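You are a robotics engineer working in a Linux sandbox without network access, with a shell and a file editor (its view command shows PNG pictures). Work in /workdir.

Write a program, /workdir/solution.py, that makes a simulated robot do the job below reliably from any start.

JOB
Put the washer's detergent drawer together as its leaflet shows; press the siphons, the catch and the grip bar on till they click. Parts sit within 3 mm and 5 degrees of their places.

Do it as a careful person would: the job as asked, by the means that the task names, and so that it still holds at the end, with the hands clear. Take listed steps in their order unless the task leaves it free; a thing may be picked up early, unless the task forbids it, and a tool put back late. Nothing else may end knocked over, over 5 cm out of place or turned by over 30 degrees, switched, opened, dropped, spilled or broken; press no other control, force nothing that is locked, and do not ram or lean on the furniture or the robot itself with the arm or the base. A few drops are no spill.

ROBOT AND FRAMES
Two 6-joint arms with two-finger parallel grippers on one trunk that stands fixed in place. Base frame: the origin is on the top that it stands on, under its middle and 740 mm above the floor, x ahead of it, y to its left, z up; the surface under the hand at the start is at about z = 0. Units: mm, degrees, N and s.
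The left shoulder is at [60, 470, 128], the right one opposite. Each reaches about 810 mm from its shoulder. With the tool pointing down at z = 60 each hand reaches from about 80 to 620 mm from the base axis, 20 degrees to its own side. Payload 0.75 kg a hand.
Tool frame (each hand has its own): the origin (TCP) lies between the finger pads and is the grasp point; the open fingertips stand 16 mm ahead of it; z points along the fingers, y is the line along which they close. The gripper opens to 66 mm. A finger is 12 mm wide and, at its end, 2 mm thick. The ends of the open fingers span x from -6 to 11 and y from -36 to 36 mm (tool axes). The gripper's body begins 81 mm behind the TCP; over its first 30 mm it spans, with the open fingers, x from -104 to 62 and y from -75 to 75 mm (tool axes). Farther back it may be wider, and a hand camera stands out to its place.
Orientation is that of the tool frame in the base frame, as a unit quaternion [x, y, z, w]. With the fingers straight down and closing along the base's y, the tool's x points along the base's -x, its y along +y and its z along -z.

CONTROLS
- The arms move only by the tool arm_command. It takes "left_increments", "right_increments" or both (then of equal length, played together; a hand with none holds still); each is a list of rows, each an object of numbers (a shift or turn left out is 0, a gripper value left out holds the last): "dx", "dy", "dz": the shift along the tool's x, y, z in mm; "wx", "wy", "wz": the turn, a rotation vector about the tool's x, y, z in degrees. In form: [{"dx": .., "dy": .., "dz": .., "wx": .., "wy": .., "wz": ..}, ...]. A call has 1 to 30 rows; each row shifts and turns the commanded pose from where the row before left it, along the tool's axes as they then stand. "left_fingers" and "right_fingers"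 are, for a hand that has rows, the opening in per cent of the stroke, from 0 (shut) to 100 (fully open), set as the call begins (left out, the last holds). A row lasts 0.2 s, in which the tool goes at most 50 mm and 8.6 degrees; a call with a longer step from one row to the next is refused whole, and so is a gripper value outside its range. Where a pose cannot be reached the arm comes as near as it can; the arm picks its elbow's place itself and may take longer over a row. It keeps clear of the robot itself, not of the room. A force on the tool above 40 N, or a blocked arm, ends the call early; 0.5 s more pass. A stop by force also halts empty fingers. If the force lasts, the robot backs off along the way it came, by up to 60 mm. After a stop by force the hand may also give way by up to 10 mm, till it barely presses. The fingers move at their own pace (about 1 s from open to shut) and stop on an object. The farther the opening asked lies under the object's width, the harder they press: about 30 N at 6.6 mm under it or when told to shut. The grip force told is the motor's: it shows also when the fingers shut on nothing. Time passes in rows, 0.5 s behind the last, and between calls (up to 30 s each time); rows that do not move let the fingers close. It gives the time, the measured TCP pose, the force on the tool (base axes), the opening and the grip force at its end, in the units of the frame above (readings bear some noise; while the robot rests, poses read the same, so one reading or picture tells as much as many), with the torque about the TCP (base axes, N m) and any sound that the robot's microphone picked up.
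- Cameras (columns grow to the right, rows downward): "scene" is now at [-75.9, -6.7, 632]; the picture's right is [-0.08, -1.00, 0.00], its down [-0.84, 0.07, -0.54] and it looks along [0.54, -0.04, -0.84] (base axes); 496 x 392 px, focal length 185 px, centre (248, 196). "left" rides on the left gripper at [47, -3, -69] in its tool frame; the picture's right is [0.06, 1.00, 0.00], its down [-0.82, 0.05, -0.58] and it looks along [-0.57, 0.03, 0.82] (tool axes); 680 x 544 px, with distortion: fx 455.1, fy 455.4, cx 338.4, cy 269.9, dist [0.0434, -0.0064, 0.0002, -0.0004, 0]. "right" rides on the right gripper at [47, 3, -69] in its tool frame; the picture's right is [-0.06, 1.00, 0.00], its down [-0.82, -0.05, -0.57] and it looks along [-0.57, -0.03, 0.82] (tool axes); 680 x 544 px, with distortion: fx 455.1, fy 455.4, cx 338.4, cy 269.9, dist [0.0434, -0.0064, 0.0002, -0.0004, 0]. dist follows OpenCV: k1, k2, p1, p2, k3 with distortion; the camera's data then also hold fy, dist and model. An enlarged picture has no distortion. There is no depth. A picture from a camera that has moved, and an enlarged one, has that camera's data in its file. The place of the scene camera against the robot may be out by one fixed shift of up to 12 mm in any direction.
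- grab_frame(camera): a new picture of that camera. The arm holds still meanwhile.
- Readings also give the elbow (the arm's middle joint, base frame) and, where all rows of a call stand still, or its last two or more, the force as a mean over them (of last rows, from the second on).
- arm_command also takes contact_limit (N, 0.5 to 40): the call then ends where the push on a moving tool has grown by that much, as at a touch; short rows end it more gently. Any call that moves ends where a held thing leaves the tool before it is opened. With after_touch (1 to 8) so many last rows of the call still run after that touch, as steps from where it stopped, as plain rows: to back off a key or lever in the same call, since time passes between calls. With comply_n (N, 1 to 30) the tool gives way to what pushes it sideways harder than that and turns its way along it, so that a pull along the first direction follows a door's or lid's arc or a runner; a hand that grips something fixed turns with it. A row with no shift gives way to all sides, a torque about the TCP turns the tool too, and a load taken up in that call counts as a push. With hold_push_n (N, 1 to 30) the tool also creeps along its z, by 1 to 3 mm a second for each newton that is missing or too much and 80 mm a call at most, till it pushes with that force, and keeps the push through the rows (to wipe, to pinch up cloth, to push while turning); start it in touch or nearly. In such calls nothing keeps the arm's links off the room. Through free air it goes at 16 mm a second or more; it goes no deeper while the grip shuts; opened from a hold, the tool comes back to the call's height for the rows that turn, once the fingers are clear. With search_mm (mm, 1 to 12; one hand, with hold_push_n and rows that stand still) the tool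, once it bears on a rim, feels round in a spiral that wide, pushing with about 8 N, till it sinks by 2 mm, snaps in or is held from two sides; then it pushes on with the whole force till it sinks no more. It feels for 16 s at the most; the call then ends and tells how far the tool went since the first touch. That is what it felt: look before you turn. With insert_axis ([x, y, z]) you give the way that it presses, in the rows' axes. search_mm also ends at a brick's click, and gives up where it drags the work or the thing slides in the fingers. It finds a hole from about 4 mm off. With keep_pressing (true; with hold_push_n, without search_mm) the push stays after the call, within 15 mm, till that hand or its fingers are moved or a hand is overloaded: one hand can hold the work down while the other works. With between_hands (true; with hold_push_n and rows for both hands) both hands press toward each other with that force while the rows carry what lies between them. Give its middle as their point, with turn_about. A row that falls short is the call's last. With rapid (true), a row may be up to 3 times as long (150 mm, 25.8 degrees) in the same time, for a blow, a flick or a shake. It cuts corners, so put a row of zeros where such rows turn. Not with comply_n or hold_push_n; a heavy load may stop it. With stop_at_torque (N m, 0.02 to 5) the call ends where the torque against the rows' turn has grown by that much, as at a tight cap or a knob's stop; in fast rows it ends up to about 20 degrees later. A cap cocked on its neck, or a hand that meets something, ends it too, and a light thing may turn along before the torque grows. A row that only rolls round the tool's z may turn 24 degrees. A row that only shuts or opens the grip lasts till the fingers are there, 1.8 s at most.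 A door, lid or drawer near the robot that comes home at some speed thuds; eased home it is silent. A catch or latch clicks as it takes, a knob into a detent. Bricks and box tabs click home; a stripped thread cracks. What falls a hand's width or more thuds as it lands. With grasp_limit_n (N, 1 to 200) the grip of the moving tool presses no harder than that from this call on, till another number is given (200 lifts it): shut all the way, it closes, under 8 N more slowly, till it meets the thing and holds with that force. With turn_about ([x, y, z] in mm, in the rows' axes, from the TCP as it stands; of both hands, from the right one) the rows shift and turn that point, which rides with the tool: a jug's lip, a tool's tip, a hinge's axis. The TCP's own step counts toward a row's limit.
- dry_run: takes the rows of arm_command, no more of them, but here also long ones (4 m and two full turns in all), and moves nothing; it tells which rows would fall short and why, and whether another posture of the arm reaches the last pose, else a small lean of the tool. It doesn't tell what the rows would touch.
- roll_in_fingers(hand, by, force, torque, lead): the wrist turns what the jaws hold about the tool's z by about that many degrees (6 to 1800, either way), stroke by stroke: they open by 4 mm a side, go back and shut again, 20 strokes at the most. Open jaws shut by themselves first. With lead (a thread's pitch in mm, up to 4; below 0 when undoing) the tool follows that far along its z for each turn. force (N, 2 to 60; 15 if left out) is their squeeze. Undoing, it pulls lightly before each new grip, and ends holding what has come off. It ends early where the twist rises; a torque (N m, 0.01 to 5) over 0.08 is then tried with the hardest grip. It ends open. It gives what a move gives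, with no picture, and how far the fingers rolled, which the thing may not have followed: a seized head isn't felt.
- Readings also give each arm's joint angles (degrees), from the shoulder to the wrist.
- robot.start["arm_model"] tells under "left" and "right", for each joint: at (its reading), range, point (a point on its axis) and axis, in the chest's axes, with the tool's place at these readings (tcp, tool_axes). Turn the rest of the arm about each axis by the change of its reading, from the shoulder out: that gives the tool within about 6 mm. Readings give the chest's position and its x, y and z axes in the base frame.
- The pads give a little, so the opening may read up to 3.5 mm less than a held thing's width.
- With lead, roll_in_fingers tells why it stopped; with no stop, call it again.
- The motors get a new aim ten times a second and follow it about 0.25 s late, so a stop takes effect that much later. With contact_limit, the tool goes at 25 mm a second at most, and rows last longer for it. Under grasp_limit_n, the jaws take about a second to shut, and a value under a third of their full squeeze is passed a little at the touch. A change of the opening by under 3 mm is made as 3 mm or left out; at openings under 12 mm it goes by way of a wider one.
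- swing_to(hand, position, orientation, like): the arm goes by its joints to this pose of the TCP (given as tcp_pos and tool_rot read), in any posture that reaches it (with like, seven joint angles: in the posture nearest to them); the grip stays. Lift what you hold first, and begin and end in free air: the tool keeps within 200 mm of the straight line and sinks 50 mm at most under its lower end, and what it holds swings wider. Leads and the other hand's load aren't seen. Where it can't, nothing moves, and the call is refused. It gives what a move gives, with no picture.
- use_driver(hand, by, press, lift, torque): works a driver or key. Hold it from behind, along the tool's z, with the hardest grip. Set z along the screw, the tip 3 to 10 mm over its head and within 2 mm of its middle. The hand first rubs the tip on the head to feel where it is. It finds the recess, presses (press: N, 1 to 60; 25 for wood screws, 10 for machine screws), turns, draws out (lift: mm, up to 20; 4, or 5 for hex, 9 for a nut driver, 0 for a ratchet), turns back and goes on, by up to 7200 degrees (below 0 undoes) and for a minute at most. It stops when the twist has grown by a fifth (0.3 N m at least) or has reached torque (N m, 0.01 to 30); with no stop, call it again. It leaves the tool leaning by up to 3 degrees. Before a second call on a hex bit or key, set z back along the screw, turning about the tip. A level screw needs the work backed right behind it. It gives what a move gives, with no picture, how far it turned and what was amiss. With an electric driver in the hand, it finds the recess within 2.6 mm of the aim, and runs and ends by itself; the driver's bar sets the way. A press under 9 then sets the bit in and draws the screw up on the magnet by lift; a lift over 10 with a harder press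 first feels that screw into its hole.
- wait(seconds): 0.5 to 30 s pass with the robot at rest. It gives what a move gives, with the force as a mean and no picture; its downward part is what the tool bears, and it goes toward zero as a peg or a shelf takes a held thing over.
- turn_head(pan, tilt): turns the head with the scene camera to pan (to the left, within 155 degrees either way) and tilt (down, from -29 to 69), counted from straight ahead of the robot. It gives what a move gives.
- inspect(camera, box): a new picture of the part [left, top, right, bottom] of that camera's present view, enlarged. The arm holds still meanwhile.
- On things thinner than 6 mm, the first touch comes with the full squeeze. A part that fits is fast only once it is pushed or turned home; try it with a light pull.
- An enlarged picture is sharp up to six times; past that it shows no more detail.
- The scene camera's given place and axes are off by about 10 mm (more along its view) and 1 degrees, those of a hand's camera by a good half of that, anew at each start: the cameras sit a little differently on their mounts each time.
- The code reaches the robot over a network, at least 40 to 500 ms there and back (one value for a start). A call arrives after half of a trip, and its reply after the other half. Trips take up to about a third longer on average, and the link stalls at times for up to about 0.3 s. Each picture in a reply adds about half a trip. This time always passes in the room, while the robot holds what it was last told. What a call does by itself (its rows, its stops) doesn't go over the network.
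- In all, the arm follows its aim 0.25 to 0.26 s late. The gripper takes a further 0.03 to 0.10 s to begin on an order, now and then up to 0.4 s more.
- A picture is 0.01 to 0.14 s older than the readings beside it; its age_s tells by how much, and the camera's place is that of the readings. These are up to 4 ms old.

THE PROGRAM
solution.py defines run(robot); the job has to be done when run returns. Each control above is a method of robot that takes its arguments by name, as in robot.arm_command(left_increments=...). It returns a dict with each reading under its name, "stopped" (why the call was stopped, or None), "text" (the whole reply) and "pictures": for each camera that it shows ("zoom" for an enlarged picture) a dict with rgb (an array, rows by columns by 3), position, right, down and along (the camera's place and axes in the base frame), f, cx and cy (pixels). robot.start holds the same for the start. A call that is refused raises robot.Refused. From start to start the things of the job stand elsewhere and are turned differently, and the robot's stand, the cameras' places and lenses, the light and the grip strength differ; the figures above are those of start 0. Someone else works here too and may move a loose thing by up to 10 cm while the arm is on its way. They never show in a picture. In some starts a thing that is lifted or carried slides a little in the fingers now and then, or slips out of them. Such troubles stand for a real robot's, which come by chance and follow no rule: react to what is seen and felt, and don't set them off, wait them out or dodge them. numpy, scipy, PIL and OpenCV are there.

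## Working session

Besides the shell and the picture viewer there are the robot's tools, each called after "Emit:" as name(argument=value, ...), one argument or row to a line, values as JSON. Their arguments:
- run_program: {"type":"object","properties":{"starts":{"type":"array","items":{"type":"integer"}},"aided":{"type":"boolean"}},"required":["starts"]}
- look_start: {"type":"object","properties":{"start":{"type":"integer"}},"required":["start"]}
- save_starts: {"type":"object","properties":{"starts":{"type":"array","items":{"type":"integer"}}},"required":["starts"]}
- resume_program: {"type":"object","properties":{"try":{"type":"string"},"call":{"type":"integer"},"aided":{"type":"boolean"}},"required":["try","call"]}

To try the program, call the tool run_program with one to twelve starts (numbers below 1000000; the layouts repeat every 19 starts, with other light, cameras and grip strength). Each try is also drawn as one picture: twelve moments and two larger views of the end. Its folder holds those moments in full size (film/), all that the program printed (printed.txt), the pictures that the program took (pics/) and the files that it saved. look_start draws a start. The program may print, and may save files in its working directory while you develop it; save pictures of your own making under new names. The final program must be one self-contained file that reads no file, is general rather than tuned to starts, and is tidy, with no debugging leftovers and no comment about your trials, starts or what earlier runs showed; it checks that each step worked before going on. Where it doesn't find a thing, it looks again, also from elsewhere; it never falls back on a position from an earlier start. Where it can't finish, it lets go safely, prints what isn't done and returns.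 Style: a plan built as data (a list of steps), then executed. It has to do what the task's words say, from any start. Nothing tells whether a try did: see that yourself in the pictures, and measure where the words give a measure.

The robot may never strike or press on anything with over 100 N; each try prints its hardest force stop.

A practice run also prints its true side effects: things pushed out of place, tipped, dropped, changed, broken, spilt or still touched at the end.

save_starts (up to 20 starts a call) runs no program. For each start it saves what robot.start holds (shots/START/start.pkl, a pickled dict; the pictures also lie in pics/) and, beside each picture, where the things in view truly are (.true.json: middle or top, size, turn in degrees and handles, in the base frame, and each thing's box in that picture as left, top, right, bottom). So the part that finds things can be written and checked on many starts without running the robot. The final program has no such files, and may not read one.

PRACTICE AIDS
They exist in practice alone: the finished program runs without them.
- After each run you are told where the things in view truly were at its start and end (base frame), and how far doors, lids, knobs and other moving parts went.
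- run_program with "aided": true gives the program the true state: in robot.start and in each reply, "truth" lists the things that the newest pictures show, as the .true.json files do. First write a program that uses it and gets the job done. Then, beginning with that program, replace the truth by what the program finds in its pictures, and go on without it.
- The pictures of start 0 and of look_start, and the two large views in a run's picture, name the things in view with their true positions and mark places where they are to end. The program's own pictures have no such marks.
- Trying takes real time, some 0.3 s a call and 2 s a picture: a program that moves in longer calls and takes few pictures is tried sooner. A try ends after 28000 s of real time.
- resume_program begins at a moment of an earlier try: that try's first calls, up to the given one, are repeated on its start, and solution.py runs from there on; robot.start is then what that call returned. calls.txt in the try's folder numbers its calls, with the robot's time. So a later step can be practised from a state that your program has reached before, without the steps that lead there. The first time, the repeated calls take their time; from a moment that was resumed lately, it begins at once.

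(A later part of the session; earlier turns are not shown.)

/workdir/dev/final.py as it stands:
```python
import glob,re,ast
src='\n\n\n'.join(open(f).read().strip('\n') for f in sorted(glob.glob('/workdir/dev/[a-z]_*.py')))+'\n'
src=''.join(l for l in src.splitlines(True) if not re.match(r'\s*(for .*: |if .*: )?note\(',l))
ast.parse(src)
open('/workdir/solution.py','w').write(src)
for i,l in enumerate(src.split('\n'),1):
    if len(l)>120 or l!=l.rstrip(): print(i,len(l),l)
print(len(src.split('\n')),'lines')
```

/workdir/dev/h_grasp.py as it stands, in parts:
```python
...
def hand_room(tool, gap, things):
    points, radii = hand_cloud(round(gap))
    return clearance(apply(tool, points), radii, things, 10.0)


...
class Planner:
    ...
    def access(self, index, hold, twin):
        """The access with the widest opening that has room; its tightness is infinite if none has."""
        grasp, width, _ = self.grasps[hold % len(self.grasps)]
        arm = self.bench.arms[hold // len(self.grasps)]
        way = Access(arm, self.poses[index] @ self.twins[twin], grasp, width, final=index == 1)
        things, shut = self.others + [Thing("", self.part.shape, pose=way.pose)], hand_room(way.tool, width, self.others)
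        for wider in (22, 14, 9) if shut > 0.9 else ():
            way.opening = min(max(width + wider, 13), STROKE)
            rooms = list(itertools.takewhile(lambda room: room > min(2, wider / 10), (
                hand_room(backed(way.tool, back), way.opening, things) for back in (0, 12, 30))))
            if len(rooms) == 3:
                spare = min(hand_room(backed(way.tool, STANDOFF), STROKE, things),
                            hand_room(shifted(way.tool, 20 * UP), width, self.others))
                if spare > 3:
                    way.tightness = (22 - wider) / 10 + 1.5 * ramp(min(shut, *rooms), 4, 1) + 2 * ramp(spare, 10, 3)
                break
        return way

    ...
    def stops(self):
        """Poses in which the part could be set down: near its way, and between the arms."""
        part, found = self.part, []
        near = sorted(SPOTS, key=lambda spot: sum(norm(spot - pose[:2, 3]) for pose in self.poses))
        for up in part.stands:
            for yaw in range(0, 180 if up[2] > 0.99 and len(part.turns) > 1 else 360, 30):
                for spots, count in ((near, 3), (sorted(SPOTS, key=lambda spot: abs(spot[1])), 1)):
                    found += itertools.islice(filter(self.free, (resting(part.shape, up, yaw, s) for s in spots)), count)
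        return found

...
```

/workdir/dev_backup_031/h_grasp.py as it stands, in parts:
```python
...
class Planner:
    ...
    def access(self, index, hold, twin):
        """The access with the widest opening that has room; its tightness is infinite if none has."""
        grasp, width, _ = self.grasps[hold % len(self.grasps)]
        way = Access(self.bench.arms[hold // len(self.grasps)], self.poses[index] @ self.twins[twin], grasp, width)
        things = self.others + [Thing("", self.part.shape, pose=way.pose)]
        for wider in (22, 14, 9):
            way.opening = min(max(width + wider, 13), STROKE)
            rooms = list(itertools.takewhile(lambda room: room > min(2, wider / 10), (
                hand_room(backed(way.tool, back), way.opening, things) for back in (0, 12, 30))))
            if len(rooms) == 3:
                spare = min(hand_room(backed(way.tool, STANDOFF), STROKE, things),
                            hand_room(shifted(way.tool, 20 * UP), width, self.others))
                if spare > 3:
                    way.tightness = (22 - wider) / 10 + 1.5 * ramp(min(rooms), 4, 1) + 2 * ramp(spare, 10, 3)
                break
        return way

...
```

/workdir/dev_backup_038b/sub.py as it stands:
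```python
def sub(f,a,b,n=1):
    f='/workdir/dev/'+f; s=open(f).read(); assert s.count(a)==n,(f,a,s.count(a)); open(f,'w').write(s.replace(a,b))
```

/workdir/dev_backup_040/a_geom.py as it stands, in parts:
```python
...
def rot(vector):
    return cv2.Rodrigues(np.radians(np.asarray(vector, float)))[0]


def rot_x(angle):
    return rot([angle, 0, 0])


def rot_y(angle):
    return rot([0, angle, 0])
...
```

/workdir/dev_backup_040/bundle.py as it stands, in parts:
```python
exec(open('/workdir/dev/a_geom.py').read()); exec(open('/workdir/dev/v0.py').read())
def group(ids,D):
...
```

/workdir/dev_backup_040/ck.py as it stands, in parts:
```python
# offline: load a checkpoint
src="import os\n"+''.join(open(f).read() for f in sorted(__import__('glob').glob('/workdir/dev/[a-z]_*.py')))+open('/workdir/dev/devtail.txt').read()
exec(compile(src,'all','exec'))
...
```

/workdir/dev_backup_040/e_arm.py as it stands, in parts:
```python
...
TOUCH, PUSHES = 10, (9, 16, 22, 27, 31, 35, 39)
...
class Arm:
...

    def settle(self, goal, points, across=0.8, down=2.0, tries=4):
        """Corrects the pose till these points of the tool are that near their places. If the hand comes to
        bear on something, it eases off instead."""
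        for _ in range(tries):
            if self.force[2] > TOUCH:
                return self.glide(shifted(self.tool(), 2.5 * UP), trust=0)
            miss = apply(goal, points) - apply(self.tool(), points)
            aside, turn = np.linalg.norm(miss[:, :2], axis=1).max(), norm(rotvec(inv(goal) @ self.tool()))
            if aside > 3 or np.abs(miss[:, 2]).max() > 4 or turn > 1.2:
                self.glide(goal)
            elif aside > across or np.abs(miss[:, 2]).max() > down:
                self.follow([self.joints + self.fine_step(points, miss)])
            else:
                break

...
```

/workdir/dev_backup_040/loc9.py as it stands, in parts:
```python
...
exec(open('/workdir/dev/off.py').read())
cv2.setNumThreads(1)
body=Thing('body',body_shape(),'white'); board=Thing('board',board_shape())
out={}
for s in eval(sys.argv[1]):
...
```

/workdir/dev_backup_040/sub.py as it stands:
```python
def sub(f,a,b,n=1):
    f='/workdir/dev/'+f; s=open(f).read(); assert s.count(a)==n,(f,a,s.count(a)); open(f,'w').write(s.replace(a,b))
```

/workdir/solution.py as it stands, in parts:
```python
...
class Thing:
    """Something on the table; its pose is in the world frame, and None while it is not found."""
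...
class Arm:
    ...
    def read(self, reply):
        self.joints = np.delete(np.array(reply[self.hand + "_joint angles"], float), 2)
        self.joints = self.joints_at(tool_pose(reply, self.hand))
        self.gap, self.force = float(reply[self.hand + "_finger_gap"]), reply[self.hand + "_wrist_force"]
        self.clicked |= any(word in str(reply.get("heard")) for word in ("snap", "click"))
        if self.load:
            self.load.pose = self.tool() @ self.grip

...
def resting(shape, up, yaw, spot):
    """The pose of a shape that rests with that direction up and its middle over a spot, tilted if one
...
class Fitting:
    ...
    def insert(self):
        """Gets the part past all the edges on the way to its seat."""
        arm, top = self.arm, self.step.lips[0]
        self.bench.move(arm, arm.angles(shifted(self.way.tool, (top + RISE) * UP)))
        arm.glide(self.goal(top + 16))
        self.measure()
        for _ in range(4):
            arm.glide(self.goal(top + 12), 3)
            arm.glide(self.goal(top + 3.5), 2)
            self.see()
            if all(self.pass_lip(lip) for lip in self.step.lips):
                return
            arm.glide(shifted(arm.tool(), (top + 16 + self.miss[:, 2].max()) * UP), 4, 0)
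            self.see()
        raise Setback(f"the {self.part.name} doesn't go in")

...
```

```bash
cd /workdir; cat > /tmp/e.py <<'E'
exec(open('dev/sub.py').read())
sub('a_geom.py','''def rot_x(angle):
    return rot([angle, 0, 0])


''','')
sub('devtail.txt','''cv2.setNumThreads(1)
''','''cv2.setNumThreads(1)
def rot_x(angle): return rot([angle, 0, 0])
''')
sub('h_grasp.py','''        things, shut = self.others + [Thing("", self.part.shape, pose=way.pose)], hand_room(way.tool, width, self.others)
''','''        things = self.others + [Thing("", self.part.shape, pose=way.pose)]
        shut = hand_room(way.tool, width, self.others)
''')
sub('h_grasp.py','''                    found += itertools.islice(filter(self.free, (resting(part.shape, up, yaw, s) for s in spots)), count)
''','''                    poses = (resting(part.shape, up, yaw, spot) for spot in spots)
                    found += itertools.islice(filter(self.free, poses), count)
''')
E
python3 /tmp/e.py; python3 dev/final.py; python3 - <<'E'
import ast
src=open('/workdir/solution.py').read(); t=ast.parse(src)
calls={}
for n in ast.walk(t):
    if isinstance(n,ast.Call):
        nm=n.func.id if isinstance(n.func,ast.Name) else getattr(n.func,'attr',None)
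        calls.setdefault(nm,[]).append((len(n.args)+99*any(isinstance(a,ast.Starred) for a in n.args),{k.arg for k in n.keywords}))
for f in ast.walk(t):
    if isinstance(f,ast.FunctionDef) and f.args.defaults and f.name!='__init__':
        args=[a.arg for a in f.args.args if a.arg!='self']; nd=len(f.args.defaults)
        for i in range(len(args)-nd,len(args)):
            used=[n>i or args[i] in kw for n,kw in calls.get(f.name,[])]
            if not any(used): print('never given',f.name,args[i])
            elif all(used): print('always given',f.name,args[i])
E
grep -n -i "start \|run \|trial\|earlier\|debug" solution.py | grep '#\|"""' | cut -c1-150; (timeout 500 python3 /tmp/plan.py "range(0,19,3)" 0 | tail -30)
```

```text
2381 lines
never given in_front near
always given fit reaches
always given samples step
always given settle across
always given settle down
never given settle tries
77:    """The twist with which `nudged` takes start to end."""
1101:        """Gives the arm an absolute aim where it stands, so that further steps start from a known pose."""
1115:    """Shares of a way, from row to row, with a gentle start and end."""
0 lodi l3:30/30(0,0) | lifl l3:10/10(0,0) | shdi l3:40/40(0,0) | socu r3:40/40(0,0) | blcu r3:30/30(0,0) | sosi r16:30/50(0,1) | blsi r16:50/30(0,0) | reca r32:10/10(0,0) r32:50/40(1,0) 4s | frpa l14:10/10(0,0) | grba l16:10/10(0,0)
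3 lodi r3:20/20(0,0) | lifl l3:30/30(0,0) | shdi l3:60/60(0,0) | socu r3:30/30(0,0) | blcu r3:10/10(0,0) | sosi r16:10/20(1,0) r16:40/40(0,0) | blsi r16:51/30(0,0) | reca l32:57/40(2,0) r32:0/0(0,0) 3s | frpa l14:10/10(0,0) | grba l16:10/10(0,0)
6 lodi l3:30/30(0,0) | lifl l3:10/10(0,0) | shdi l3:40/40(0,0) | socu r3:50/50(0,0) | blcu r3:30/30(0,0) | sosi r16:30/50(0,1) | blsi r16:41/40(0,0) | reca r24:0/0(1,0) r32:50/40(1,0) 4s | frpa l14:0/0(0,0) | grba l16:10/10(0,0)
9 lodi l3:30/30(0,0) | lifl l3:10/10(0,0) | shdi l3:40/40(0,0) | socu r3:50/50(0,0) | blcu r3:30/30(0,0) | sosi r16:40/40(0,0) | blsi r16:51/30(0,0) | reca r32:10/10(0,0) r32:50/40(1,0) 4s | frpa l14:10/10(0,0) | grba l16:10/10(0,0)
12 lodi l3:30/30(0,0) | lifl l3:10/10(0,0) | shdi l3:40/40(0,0) | socu r3:28/40(0,0) | blcu r3:30/30(0,0) | sosi r16:40/40(0,0) | blsi r16:51/30(0,0) | reca r24:0/0(1,0) r32:50/40(1,0) 3s | frpa l14:10/10(0,0) | grba l16:10/10(0,0)
[ 0.22  0.96 -0.19]
15 lodi l3:30/30(0,0) | lifl l3:10/10(0,0) | shdi l3:40/40(0,0) | socu r3:30/30(0,0) | blcu r3:30/30(0,0) | sosi r16:40/40(0,0) | blsi r16:44/50(1,2) | reca r32:40/50(3,0) | frpa l6:38/61(3,3) l14:10/10(0,0) 3s | grba l16:10/10(0,0)
[1. 0. 0.]
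18 lodi l3:30/30(0,0) | lifl l3:10/10(0,0) | shdi l3:40/40(0,0) | socu r3:23/30(0,0) | blcu r3:30/30(0,0) | sosi r16:40/40(0,0) | blsi r16:40/50(2,1) | reca r32:50/40(1,0) | frpa l9:0/0(0,0) l9:45/45(2,2) l14:10/10(0,0) 8s | grba l16:10/10(0,0)
```

```bash
cd /workdir; cat > /tmp/e.py <<'E'
exec(open('dev/sub.py').read())
sub('e_arm.py','def settle(self, goal, points, across=0.8, down=2.0, tries=4):','def settle(self, goal, points, across, down):')
sub('e_arm.py','''        for _ in range(tries):
            if self.force[2] > TOUCH:''','''        for _ in range(4):
            if self.force[2] > TOUCH:''')
E
python3 /tmp/e.py; python3 dev/final.py; cp solution.py dev/clean_042.py; md5sum solution.py
```

```text
2381 lines
8fb402e9295e5c58d4485a380de10cd1  solution.py
```

Emit:
run_program(
  starts=[115,116,117,118,119,120,121,122,123,124,125,126],
)

```text
start 115: the program ran to its end; ended at 1375 s after 547 calls; force stops 0; side effects: none; picture: runs/042_start115/film.png
truly, at the start (base frame, mm): long divider middle [251.0, 0.0, 33.0], turned -90.0 degrees; short divider middle [259.0, 310.0, 40.0], turned -90.0 degrees; liquid flap middle [319.0, 310.0, 40.0], turned -90.0 degrees; softener cup middle [555.0, -363.0, 38.0], turned -173.0 degrees; bleach cup middle [384.0, -230.0, 39.0], turned -90.0 degrees; front panel middle [411.0, 398.0, 46.0], turned 93.0 degrees; softener siphon middle [437.0, -467.0, 13.0], turned 87.0 degrees; bleach siphon middle [461.0, -405.0, 16.0], turned -38.0 degrees; release catch middle [323.0, -272.0, 18.0], turned 178.0 degrees; grip bar middle [555.0, 291.0, 15.0], turned -104.0 degrees; drawer body middle [389.0, 4.0, 37.0], turned -90.0 degrees; detergent drawer board middle [379.0, 10.0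, 12.0], turned -90.0 degrees; detergent drawer leaflet middle [649.0, 10.0, 133.0], turned -90.0 degrees
truly, at the end (base frame, mm): long divider middle [392.0, -3.0, 39.0], turned -90.0 degrees; softener cup middle [423.0, 64.0, 45.0], turned -90.0 degrees; bleach cup middle [426.0, -15.0, 45.0], turned 90.0 degrees; front panel middle [389.0, 138.0, 48.0], turned -90.0 degrees; softener siphon middle [423.0, 64.0, 50.0], turned -108.0 degrees; bleach siphon middle [426.0, -15.0, 50.0], turned -124.0 degrees; release catch middle [425.0, -88.0, 60.0], turned 90.0 degrees; grip bar middle [389.0, 142.0, 85.0], turned -91.0 degrees; new impeller middle [239.0, -770.0, 13.0], turned -90.0 degrees
The long divider is in place.
The liquid flap is in place.
The short divider is in place.
The softener cup is in place.
The bleach cup is in place.
The softener siphon is in place.
The bleach siphon is in place.
The release catch is in place.
The front panel is in place.
Setback: the grip bar isn't where it was.
The grip bar is in place.
The drawer is put together.

start 116: the program ran to its end; ended at 1464 s after 565 calls; force stops 0; side effects: none; picture: runs/042_start116/film.png
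truly, at the start (base frame, mm): long divider middle [251.0, 0.0, 33.0], turned -90.0 degrees; short divider middle [259.0, 310.0, 40.0], turned -90.0 degrees; liquid flap middle [319.0, 310.0, 40.0], turned -90.0 degrees; softener cup middle [357.0, -397.0, 39.0], turned 151.0 degrees; bleach cup middle [384.0, -230.0, 39.0], turned -90.0 degrees; front panel middle [432.0, 262.0, 46.0], turned -72.0 degrees; softener siphon middle [479.0, -253.0, 22.0], turned -71.0 degrees; bleach siphon middle [505.0, -376.0, 22.0], turned -70.0 degrees; release catch middle [175.0, -49.0, 9.0], turned -143.0 degrees; grip bar middle [494.0, 388.0, 17.0], turned 158.0 degrees; drawer body middle [389.0, 3.0, 37.0], turned -90.0 degrees; detergent drawer board middle [379.0, 10.0, 12.0], turned -90.0 degrees; detergent drawer leaflet middle [649.0, 10.0, 133.0], turned -90.0 degrees
truly, at the end (base frame, mm): long divider middle [391.0, 0.0, 39.0], turned -90.0 degrees; short divider middle [360.0, -45.0, 46.0], turned -180.0 degrees; liquid flap middle [360.0, 45.0, 46.0], turned 0.0 degrees; softener cup middle [423.0, 69.0, 45.0], turned 90.0 degrees; bleach cup middle [425.0, -11.0, 45.0], turned 90.0 degrees; front panel middle [389.0, 142.0, 48.0], turned -90.0 degrees; softener siphon middle [423.0, 69.0, 50.0], turned -142.0 degrees; bleach siphon middle [425.0, -11.0, 50.0], turned -136.0 degrees; release catch middle [425.0, -84.0, 60.0], turned 90.0 degrees; grip bar middle [389.0, 146.0, 85.0], turned 91.0 degrees; new impeller middle [239.0, -770.0, 13.0], turned -90.0 degrees
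The long divider is in place.
The liquid flap is in place.
The short divider is in place.
The softener cup is in place.
The bleach cup is in place.
The softener siphon is in place.
The bleach siphon is in place.
The release catch is in place.
The front panel is in place.
The grip bar is in place.
The drawer is put together.

start 117: the program ran to its end; ended at 1302 s after 536 calls; force stops 0; side effects: none; picture: runs/042_start117/film.png
truly, at the start (base frame, mm): long divider middle [251.0, -50.0, 33.0], turned -90.0 degrees; short divider middle [259.0, 260.0, 40.0], turned -90.0 degrees; liquid flap middle [319.0, 260.0, 40.0], turned -90.0 degrees; softener cup middle [507.0, -341.0, 39.0], turned 90.0 degrees; bleach cup middle [390.0, -324.0, 39.0], turned 177.0 degrees; front panel middle [422.0, 219.0, 46.0], turned 160.0 degrees; softener siphon middle [400.0, -466.0, 16.0], turned -101.0 degrees; bleach siphon middle [353.0, -420.0, 22.0], turned 27.0 degrees; release catch middle [210.0, 36.0, 18.0], turned 35.0 degrees; grip bar middle [389.0, 355.0, 17.0], turned -161.0 degrees; drawer body middle [389.0, -46.0, 37.0], turned -90.0 degrees; detergent drawer board middle [379.0, -40.0, 12.0], turned -90.0 degrees; detergent drawer leaflet middle [649.0, -40.0, 133.0], turned -90.0 degrees
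truly, at the end (base frame, mm): long divider middle [391.0, -50.0, 39.0], turned -90.0 degrees; short divider middle [360.0, -95.0, 46.0], turned 180.0 degrees; liquid flap middle [360.0, -5.0, 46.0], turned -180.0 degrees; softener cup middle [424.0, 18.0, 45.0], turned 90.0 degrees; bleach cup middle [423.0, -63.0, 45.0], turned -90.0 degrees; front panel middle [389.0, 91.0, 48.0], turned -90.0 degrees; softener siphon middle [424.0, 18.0, 50.0], turned -120.0 degrees; bleach siphon middle [423.0, -63.0, 50.0], turned -108.0 degrees; release catch middle [424.0, -135.0, 60.0], turned 90.0 degrees; grip bar middle [389.0, 95.0, 85.0], turned -90.0 degrees
The long divider is in place.
The liquid flap is in place.
The short divider is in place.
The softener cup is in place.
The bleach cup is in place.
The softener siphon is in place.
The bleach siphon is in place.
The release catch is in place.
The front panel is in place.
The grip bar is in place.
The drawer is put together.

start 118: the program ran to its end; ended at 1317 s after 540 calls; force stops 0; side effects: none; picture: runs/042_start118/film.png
truly, at the start (base frame, mm): long divider middle [251.0, 0.0, 33.0], turned -90.0 degrees; short divider middle [259.0, 310.0, 40.0], turned -90.0 degrees; liquid flap middle [319.0, 310.0, 40.0], turned -90.0 degrees; softener cup middle [558.0, -273.0, 37.0], turned -114.0 degrees; bleach cup middle [383.0, -258.0, 39.0], turned 91.0 degrees; front panel middle [518.0, 249.0, 46.0], turned 1.0 degrees; softener siphon middle [345.0, -418.0, 13.0], turned -142.0 degrees; bleach siphon middle [598.0, -375.0, 13.0], turned 153.0 degrees; release catch middle [180.0, -120.0, 13.0], turned -114.0 degrees; grip bar middle [408.0, 299.0, 17.0], turned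 21.0 degrees; drawer body middle [389.0, 3.0, 37.0], turned -90.0 degrees; detergent drawer board middle [379.0, 10.0, 12.0], turned -90.0 degrees; detergent drawer leaflet middle [649.0, 10.0, 133.0], turned -90.0 degrees
truly, at the end (base frame, mm): long divider middle [392.0, -3.0, 39.0], turned -90.0 degrees; short divider middle [361.0, -48.0, 46.0], turned 180.0 degrees; liquid flap middle [361.0, 43.0, 46.0], turned 180.0 degrees; softener cup middle [424.0, 66.0, 45.0], turned -90.0 degrees; bleach cup middle [426.0, -15.0, 45.0], turned -90.0 degrees; front panel middle [391.0, 139.0, 48.0], turned -90.0 degrees; softener siphon middle [424.0, 66.0, 50.0], turned -138.0 degrees; bleach siphon middle [426.0, -15.0, 50.0], turned 30.0 degrees; release catch middle [425.0, -87.0, 60.0], turned -90.0 degrees; grip bar middle [391.0, 143.0, 85.0], turned 90.0 degrees
The long divider is in place.
The liquid flap is in place.
The short divider is in place.
The softener cup is in place.
The bleach cup is in place.
The softener siphon is in place.
The bleach siphon is in place.
The release catch is in place.
The front panel is in place.
The grip bar is in place.
The drawer is put together.

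start 119: the program ran to its end; ended at 1353 s after 533 calls; force stops 0; side effects: none; picture: runs/042_start119/film.png
truly, at the start (base frame, mm): long divider middle [251.0, 0.0, 33.0], turned -90.0 degrees; short divider middle [259.0, 310.0, 40.0], turned -90.0 degrees; liquid flap middle [319.0, 310.0, 40.0], turned -90.0 degrees; softener cup middle [477.0, -269.0, 39.0], turned 30.0 degrees; bleach cup middle [353.0, -414.0, 36.0], turned -2.0 degrees; softener siphon middle [534.0, -365.0, 22.0], turned 101.0 degrees; bleach siphon middle [352.0, -310.0, 22.0], turned -109.0 degrees; release catch middle [303.0, -282.0, 18.0], turned 32.0 degrees; grip bar middle [532.0, 289.0, 17.0], turned 155.0 degrees; drawer body middle [389.0, 3.0, 37.0], turned -90.0 degrees; detergent drawer board middle [379.0, 10.0, 12.0], turned -90.0 degrees; detergent drawer leaflet middle [649.0, 10.0, 133.0], turned -90.0 degrees
truly, at the end (base frame, mm): long divider middle [392.0, -4.0, 39.0], turned -90.0 degrees; softener cup middle [425.0, 65.0, 45.0], turned 90.0 degrees; bleach cup middle [424.0, -16.0, 45.0], turned 90.0 degrees; front panel middle [390.0, 137.0, 48.0], turned -90.0 degrees; softener siphon middle [425.0, 65.0, 50.0], turned 147.0 degrees; bleach siphon middle [424.0, -16.0, 50.0], turned -38.0 degrees; release catch middle [424.0, -89.0, 60.0], turned 90.0 degrees; grip bar middle [390.0, 141.0, 85.0], turned -91.0 degrees; new impeller middle [239.0, -770.0, 13.0], turned -90.0 degrees
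The long divider is in place.
The liquid flap is in place.
The short divider is in place.
The softener cup is in place.
The bleach cup is in place.
The softener siphon is in place.
The bleach siphon is in place.
The release catch is in place.
The front panel is in place.
The grip bar is in place.
The drawer is put together.

start 120: the program ran to its end; ended at 1215 s after 546 calls; force stops 0; side effects: none; picture: runs/042_start120/film.png
truly, at the start (base frame, mm): long divider middle [251.0, 0.0, 33.0], turned -90.0 degrees; short divider middle [259.0, 310.0, 40.0], turned -90.0 degrees; liquid flap middle [319.0, 310.0, 40.0], turned -90.0 degrees; softener cup middle [517.0, -398.0, 39.0], turned -12.0 degrees; bleach cup middle [347.0, -252.0, 39.0], turned 175.0 degrees; front panel middle [490.0, 330.0, 46.0], turned 80.0 degrees; softener siphon middle [437.0, -376.0, 22.0], turned 171.0 degrees; bleach siphon middle [538.0, -239.0, 22.0], turned 162.0 degrees; release catch middle [187.0, -115.0, 9.0], turned 35.0 degrees; grip bar middle [403.0, 395.0, 17.0], turned 66.0 degrees; drawer body middle [389.0, 3.0, 37.0], turned -90.0 degrees; detergent drawer board middle [379.0, 10.0, 12.0], turned -90.0 degrees; detergent drawer leaflet middle [649.0, 10.0, 133.0], turned -90.0 degrees
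truly, at the end (base frame, mm): long divider middle [392.0, -2.0, 39.0], turned -90.0 degrees; short divider middle [361.0, -47.0, 46.0], turned 180.0 degrees; liquid flap middle [361.0, 44.0, 46.0], turned -1.0 degrees; softener cup middle [426.0, 66.0, 45.0], turned 90.0 degrees; bleach cup middle [424.0, -14.0, 45.0], turned 90.0 degrees; front panel middle [391.0, 139.0, 48.0], turned -90.0 degrees; softener siphon middle [426.0, 66.0, 50.0], turned -103.0 degrees; bleach siphon middle [424.0, -14.0, 50.0], turned -175.0 degrees; release catch middle [425.0, -86.0, 60.0], turned 90.0 degrees; grip bar middle [391.0, 143.0, 85.0], turned 89.0 degrees; new impeller middle [239.0, -770.0, 13.0], turned -90.0 degrees
The long divider is in place.
The liquid flap is in place.
The short divider is in place.
The softener cup is in place.
The bleach cup is in place.
The softener siphon is in place.
The bleach siphon is in place.
The release catch is in place.
The front panel is in place.
The grip bar is in place.
The drawer is put together.

start 121: the program ran to its end; ended at 1383 s after 579 calls; force stops 0; side effects: none; picture: runs/042_start121/film.png
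truly, at the start (base frame, mm): long divider middle [201.0, 0.0, 33.0], turned -90.0 degrees; short divider middle [209.0, 310.0, 40.0], turned -90.0 degrees; liquid flap middle [269.0, 310.0, 40.0], turned -90.0 degrees; softener cup middle [424.0, -230.0, 39.0], turned -90.0 degrees; bleach cup middle [342.0, -271.0, 39.0], turned -163.0 degrees; front panel middle [306.0, 406.0, 46.0], turned 107.0 degrees; softener siphon middle [324.0, -416.0, 16.0], turned -66.0 degrees; bleach siphon middle [457.0, -381.0, 22.0], turned -30.0 degrees; release catch middle [166.0, -5.0, 18.0], turned 119.0 degrees; grip bar middle [353.0, 331.0, 17.0], turned -61.0 degrees; drawer body middle [339.0, 3.0, 37.0], turned -90.0 degrees; detergent drawer board middle [329.0, 10.0, 12.0], turned -90.0 degrees; detergent drawer leaflet middle [602.0, 37.0, 133.0], turned -90.0 degrees
truly, at the end (base frame, mm): long divider middle [341.0, -2.0, 39.0], turned -90.0 degrees; softener cup middle [375.0, 66.0, 45.0], turned -90.0 degrees; bleach cup middle [373.0, -13.0, 45.0], turned 90.0 degrees; front panel middle [340.0, 140.0, 48.0], turned -90.0 degrees; softener siphon middle [375.0, 66.0, 50.0], turned -118.0 degrees; bleach siphon middle [373.0, -13.0, 50.0], turned -111.0 degrees; release catch middle [374.0, -86.0, 60.0], turned 91.0 degrees; grip bar middle [340.0, 143.0, 85.0], turned -90.0 degrees; new impeller middle [189.0, -770.0, 13.0], turned -90.0 degrees
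The long divider is in place.
The liquid flap is in place.
The short divider is in place.
The softener cup is in place.
The bleach cup is in place.
The softener siphon is in place.
The bleach siphon is in place.
Setback: the release catch isn't where it was.
The release catch is in place.
The front panel is in place.
The grip bar is in place.
The drawer is put together.

start 122: the program ran to its end; ended at 1373 s after 513 calls; force stops 0; side effects: none; picture: runs/042_start122/film.png
truly, at the start (base frame, mm): long divider middle [201.0, 0.0, 33.0], turned -90.0 degrees; short divider middle [209.0, 310.0, 40.0], turned -90.0 degrees; liquid flap middle [269.0, 310.0, 40.0], turned -90.0 degrees; softener cup middle [424.0, -230.0, 39.0], turned -90.0 degrees; bleach cup middle [298.0, -271.0, 39.0], turned 79.0 degrees; front panel middle [486.0, 294.0, 46.0], turned 86.0 degrees; softener siphon middle [376.0, -360.0, 22.0], turned -146.0 degrees; bleach siphon middle [311.0, -412.0, 16.0], turned -108.0 degrees; grip bar middle [343.0, 315.0, 17.0], turned 36.0 degrees; drawer body middle [339.0, 3.0, 37.0], turned -90.0 degrees; detergent drawer board middle [329.0, 10.0, 12.0], turned -90.0 degrees; detergent drawer leaflet middle [599.0, 10.0, 133.0], turned -90.0 degrees
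truly, at the end (base frame, mm): long divider middle [342.0, 0.0, 39.0], turned -90.0 degrees; short divider middle [311.0, -45.0, 46.0], turned 180.0 degrees; liquid flap middle [311.0, 45.0, 46.0], turned -180.0 degrees; softener cup middle [375.0, 68.0, 45.0], turned -90.0 degrees; bleach cup middle [375.0, -12.0, 45.0], turned -90.0 degrees; front panel middle [340.0, 142.0, 48.0], turned -90.0 degrees; softener siphon middle [375.0, 68.0, 50.0], turned -56.0 degrees; release catch middle [375.0, -85.0, 60.0], turned 90.0 degrees; grip bar middle [340.0, 145.0, 85.0], turned -90.0 degrees; new impeller middle [189.0, -770.0, 13.0], turned -90.0 degrees
The long divider is in place.
The liquid flap is in place.
The short divider is in place.
The softener cup is in place.
The bleach cup is in place.
The softener siphon is in place.
The bleach siphon is in place.
The release catch is in place.
The front panel is in place.
The grip bar is in place.
The drawer is put together.

start 123: the program ran to its end; ended at 1110 s after 505 calls; force stops 0; side effects: none; picture: runs/042_start123/film.png
truly, at the start (base frame, mm): long divider middle [251.0, 0.0, 33.0], turned -90.0 degrees; short divider middle [259.0, 310.0, 40.0], turned -90.0 degrees; liquid flap middle [319.0, 310.0, 40.0], turned -90.0 degrees; softener cup middle [531.0, -259.0, 39.0], turned 162.0 degrees; bleach cup middle [370.0, -218.0, 39.0], turned 89.0 degrees; front panel middle [386.0, 352.0, 46.0], turned 163.0 degrees; softener siphon middle [385.0, -279.0, 22.0], turned -101.0 degrees; bleach siphon middle [446.0, -373.0, 22.0], turned 175.0 degrees; release catch middle [215.0, -187.0, 17.0], turned 51.0 degrees; grip bar middle [484.0, 390.0, 17.0], turned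 35.0 degrees; drawer body middle [389.0, 3.0, 37.0], turned -90.0 degrees; detergent drawer board middle [379.0, 10.0, 12.0], turned -90.0 degrees; detergent drawer leaflet middle [649.0, 10.0, 133.0], turned -90.0 degrees
truly, at the end (base frame, mm): long divider middle [392.0, -1.0, 39.0], turned -90.0 degrees; liquid flap middle [361.0, 44.0, 46.0], turned 0.0 degrees; softener cup middle [423.0, 67.0, 45.0], turned 90.0 degrees; bleach cup middle [426.0, -12.0, 45.0], turned -90.0 degrees; front panel middle [390.0, 141.0, 48.0], turned -90.0 degrees; softener siphon middle [423.0, 67.0, 50.0], turned -138.0 degrees; bleach siphon middle [426.0, -12.0, 50.0], turned -162.0 degrees; release catch middle [425.0, -86.0, 60.0], turned 89.0 degrees; grip bar middle [390.0, 144.0, 85.0], turned 89.0 degrees; new impeller middle [239.0, -770.0, 13.0], turned -90.0 degrees
The long divider is in place.
The liquid flap is in place.
The short divider is in place.
The softener cup is in place.
The bleach cup is in place.
The softener siphon is in place.
The bleach siphon is in place.
The release catch is in place.
The front panel is in place.
The grip bar is in place.
The drawer is put together.

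start 124: the program ran to its end; ended at 1315 s after 547 calls; force stops 0; side effects: none; picture: runs/042_start124/film.png
truly, at the start (base frame, mm): long divider middle [251.0, 0.0, 33.0], turned -90.0 degrees; short divider middle [259.0, 310.0, 40.0], turned -90.0 degrees; liquid flap middle [319.0, 310.0, 40.0], turned -90.0 degrees; softener cup middle [559.0, -280.0, 37.0], turned 33.0 degrees; bleach cup middle [364.0, -397.0, 39.0], turned -53.0 degrees; front panel middle [461.0, 403.0, 46.0], turned -160.0 degrees; softener siphon middle [382.0, -258.0, 22.0], turned -32.0 degrees; bleach siphon middle [448.0, -415.0, 15.0], turned -103.0 degrees; release catch middle [193.0, 65.0, 9.0], turned -136.0 degrees; grip bar middle [371.0, 339.0, 17.0], turned -156.0 degrees; drawer body middle [389.0, 4.0, 37.0], turned -90.0 degrees; detergent drawer board middle [379.0, 10.0, 12.0], turned -90.0 degrees; detergent drawer leaflet middle [649.0, 10.0, 133.0], turned -90.0 degrees
truly, at the end (base frame, mm): long divider middle [392.0, 0.0, 39.0], turned -90.0 degrees; short divider middle [361.0, -44.0, 46.0], turned -180.0 degrees; liquid flap middle [361.0, 46.0, 46.0], turned 0.0 degrees; softener cup middle [425.0, 68.0, 45.0], turned 90.0 degrees; bleach cup middle [425.0, -12.0, 45.0], turned 90.0 degrees; front panel middle [391.0, 141.0, 48.0], turned -90.0 degrees; softener siphon middle [425.0, 68.0, 50.0], turned -145.0 degrees; bleach siphon middle [425.0, -12.0, 50.0], turned -76.0 degrees; release catch middle [426.0, -85.0, 60.0], turned 90.0 degrees; grip bar middle [391.0, 145.0, 85.0], turned -90.0 degrees; new impeller middle [239.0, -770.0, 13.0], turned -90.0 degrees
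The long divider is in place.
The liquid flap is in place.
The short divider is in place.
The softener cup is in place.
The bleach cup is in place.
The softener siphon is in place.
The bleach siphon is in place.
The release catch is in place.
The front panel is in place.
The grip bar is in place.
The drawer is put together.

start 125: the program ran to its end; ended at 1293 s after 538 calls; force stops 0; side effects: none; picture: runs/042_start125/film.png
truly, at the start (base frame, mm): long divider middle [251.0, 0.0, 33.0], turned -90.0 degrees; short divider middle [259.0, 310.0, 40.0], turned -90.0 degrees; liquid flap middle [319.0, 310.0, 40.0], turned -90.0 degrees; softener cup middle [471.0, -243.0, 39.0], turned 20.0 degrees; bleach cup middle [384.0, -230.0, 39.0], turned -90.0 degrees; front panel middle [449.0, 239.0, 46.0], turned -90.0 degrees; softener siphon middle [533.0, -314.0, 22.0], turned -179.0 degrees; bleach siphon middle [490.0, -379.0, 22.0], turned -111.0 degrees; release catch middle [310.0, -326.0, 18.0], turned -2.0 degrees; grip bar middle [506.0, 383.0, 17.0], turned 135.0 degrees; drawer body middle [389.0, 3.0, 37.0], turned -90.0 degrees; detergent drawer board middle [379.0, 10.0, 12.0], turned -90.0 degrees; detergent drawer leaflet middle [649.0, 10.0, 133.0], turned -90.0 degrees
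truly, at the end (base frame, mm): long divider middle [392.0, -2.0, 39.0], turned -90.0 degrees; short divider middle [360.0, -47.0, 46.0], turned 180.0 degrees; liquid flap middle [361.0, 43.0, 46.0], turned -1.0 degrees; softener cup middle [425.0, 66.0, 45.0], turned 90.0 degrees; bleach cup middle [425.0, -15.0, 45.0], turned 90.0 degrees; front panel middle [390.0, 139.0, 48.0], turned -90.0 degrees; softener siphon middle [425.0, 66.0, 50.0], turned -87.0 degrees; bleach siphon middle [425.0, -15.0, 50.0], turned -179.0 degrees; release catch middle [424.0, -87.0, 60.0], turned 90.0 degrees; grip bar middle [390.0, 143.0, 85.0], turned -90.0 degrees; new impeller middle [239.0, -770.0, 13.0], turned -90.0 degrees
Setback: the long divider doesn't go down to its seat.
The long divider is in place.
The liquid flap is in place.
The short divider is in place.
The softener cup is in place.
The bleach cup is in place.
The softener siphon is in place.
The bleach siphon is in place.
The release catch is in place.
The front panel is in place.
Setback: the fingers didn't close on the grip bar as they should.
The grip bar is in place.
The drawer is put together.

start 126: the program ran to its end; ended at 1211 s after 511 calls; force stops 0; side effects: none; picture: runs/042_start126/film.png
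truly, at the start (base frame, mm): long divider middle [251.0, 0.0, 33.0], turned -90.0 degrees; short divider middle [259.0, 310.0, 40.0], turned -90.0 degrees; liquid flap middle [319.0, 310.0, 40.0], turned -90.0 degrees; softener cup middle [371.0, -414.0, 36.0], turned 180.0 degrees; bleach cup middle [384.0, -230.0, 39.0], turned -90.0 degrees; front panel middle [476.0, 262.0, 46.0], turned -91.0 degrees; softener siphon middle [350.0, -327.0, 22.0], turned -13.0 degrees; bleach siphon middle [540.0, -230.0, 21.0], turned 30.0 degrees; release catch middle [194.0, -128.0, 12.0], turned 26.0 degrees; grip bar middle [538.0, 331.0, 17.0], turned 124.0 degrees; drawer body middle [389.0, 4.0, 37.0], turned -90.0 degrees; detergent drawer board middle [379.0, 10.0, 12.0], turned -90.0 degrees; detergent drawer leaflet middle [649.0, 10.0, 133.0], turned -90.0 degrees
truly, at the end (base frame, mm): long divider middle [391.0, -1.0, 39.0], turned -90.0 degrees; short divider middle [359.0, -45.0, 46.0], turned 180.0 degrees; liquid flap middle [360.0, 44.0, 46.0], turned 0.0 degrees; softener cup middle [424.0, 66.0, 45.0], turned -90.0 degrees; bleach cup middle [423.0, -14.0, 45.0], turned 90.0 degrees; front panel middle [390.0, 140.0, 48.0], turned -90.0 degrees; softener siphon middle [424.0, 66.0, 50.0], turned -105.0 degrees; bleach siphon middle [423.0, -14.0, 50.0], turned -112.0 degrees; release catch middle [423.0, -87.0, 60.0], turned 89.0 degrees; grip bar middle [390.0, 143.0, 85.0], turned 90.0 degrees
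The long divider is in place.
The liquid flap is in place.
The short divider is in place.
The softener cup is in place.
The bleach cup is in place.
The softener siphon is in place.
The bleach siphon is in place.
The release catch is in place.
The front panel is in place.
The grip bar is in place.
The drawer is put together.
```

```bash
cd /workdir; ls runs/042_start115 runs/042_start115/film; head -5 runs/042_start115/calls.txt; python3 -c "
from PIL import Image; print(Image.open('runs/042_start115/film.png').size)"; ls runs/042_start115/pics | tail -5
```

```text
runs/042_start115:
calls.txt
film
film.png
pics
printed.txt
solution.py

runs/042_start115/film:
00_0s.png
01_37s.png
02_93s.png
03_145s.png
04_214s.png
05_306s.png
06_476s.png
07_670s.png
08_828s.png
09_973s.png
10_1203s.png
11_1375s.png
1 1.0 s swing_to
2 4.6 s arm_command
3 8.1 s arm_command
4 9.0 s swing_to
5 11.4 s arm_command
(1280, 1000)
591_zoom.png
602_zoom.json
602_zoom.png
603_zoom.json
603_zoom.png
```

View /workdir/runs/042_start115/film.png

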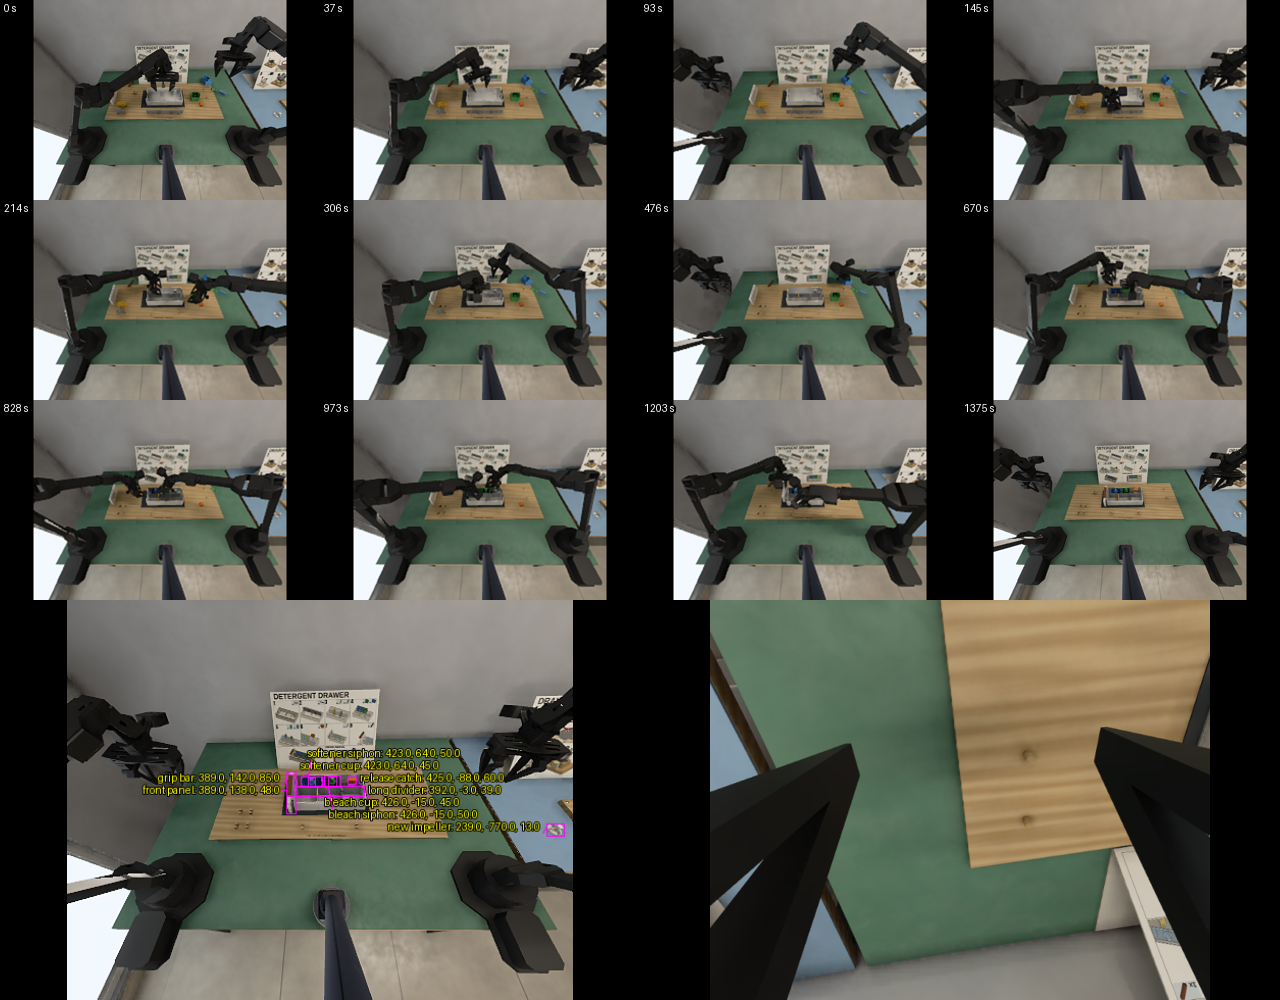

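```bash
cd /workdir; cat > /tmp/late.py <<'E'
import glob,json,sys,numpy as np,cv2
run=sys.argv[1]; out=[]
for s in sys.argv[2:]:
    fs=sorted(glob.glob(f'runs/{run}_start{s}/pics/*_zoom.json'),key=lambda f:int(f.split('/')[-1].split('_')[0]))
    best=None
    for k,f in enumerate(fs[-40:]):
        c=json.load(open(f)); x0=340 if int(s)%19 in(7,8) else 390; y0=-50 if int(s)%19 in(3,16) else 0
        sc=0
        for p in ([x0-30,y0+45,60],[x0-30,y0-45,60],[x0+35,y0-12,70]):
            d=np.array(p)-c['position']; z=d@c['along']; u=c['f']*(d@c['right'])/z; v=c['f']*(d@c['down'])/z
            sc+= (z>50 and abs(u)<300 and abs(v)<240)
        sc+=k/60
        if best is None or sc>best[0]: best=(sc,f)
    im=cv2.imread(best[1].replace('.json','.png'))[::-1,::-1].copy(); im=cv2.resize(im,(612,490))
    cv2.putText(im,f"{s} {best[1].split('/')[-1]} of {fs[-1].split('/')[-1][:3]}",(5,18),0,0.6,(0,255,255),2); out.append(im)
while len(out)%3: out.append(0*out[0])
cv2.imwrite('/tmp/m.png',np.vstack([np.hstack(out[i:i+3]) for i in range(0,len(out),3)]))
E
python3 /tmp/late.py 042 115 119 121 122 123 125
```

```text
(no output)
```

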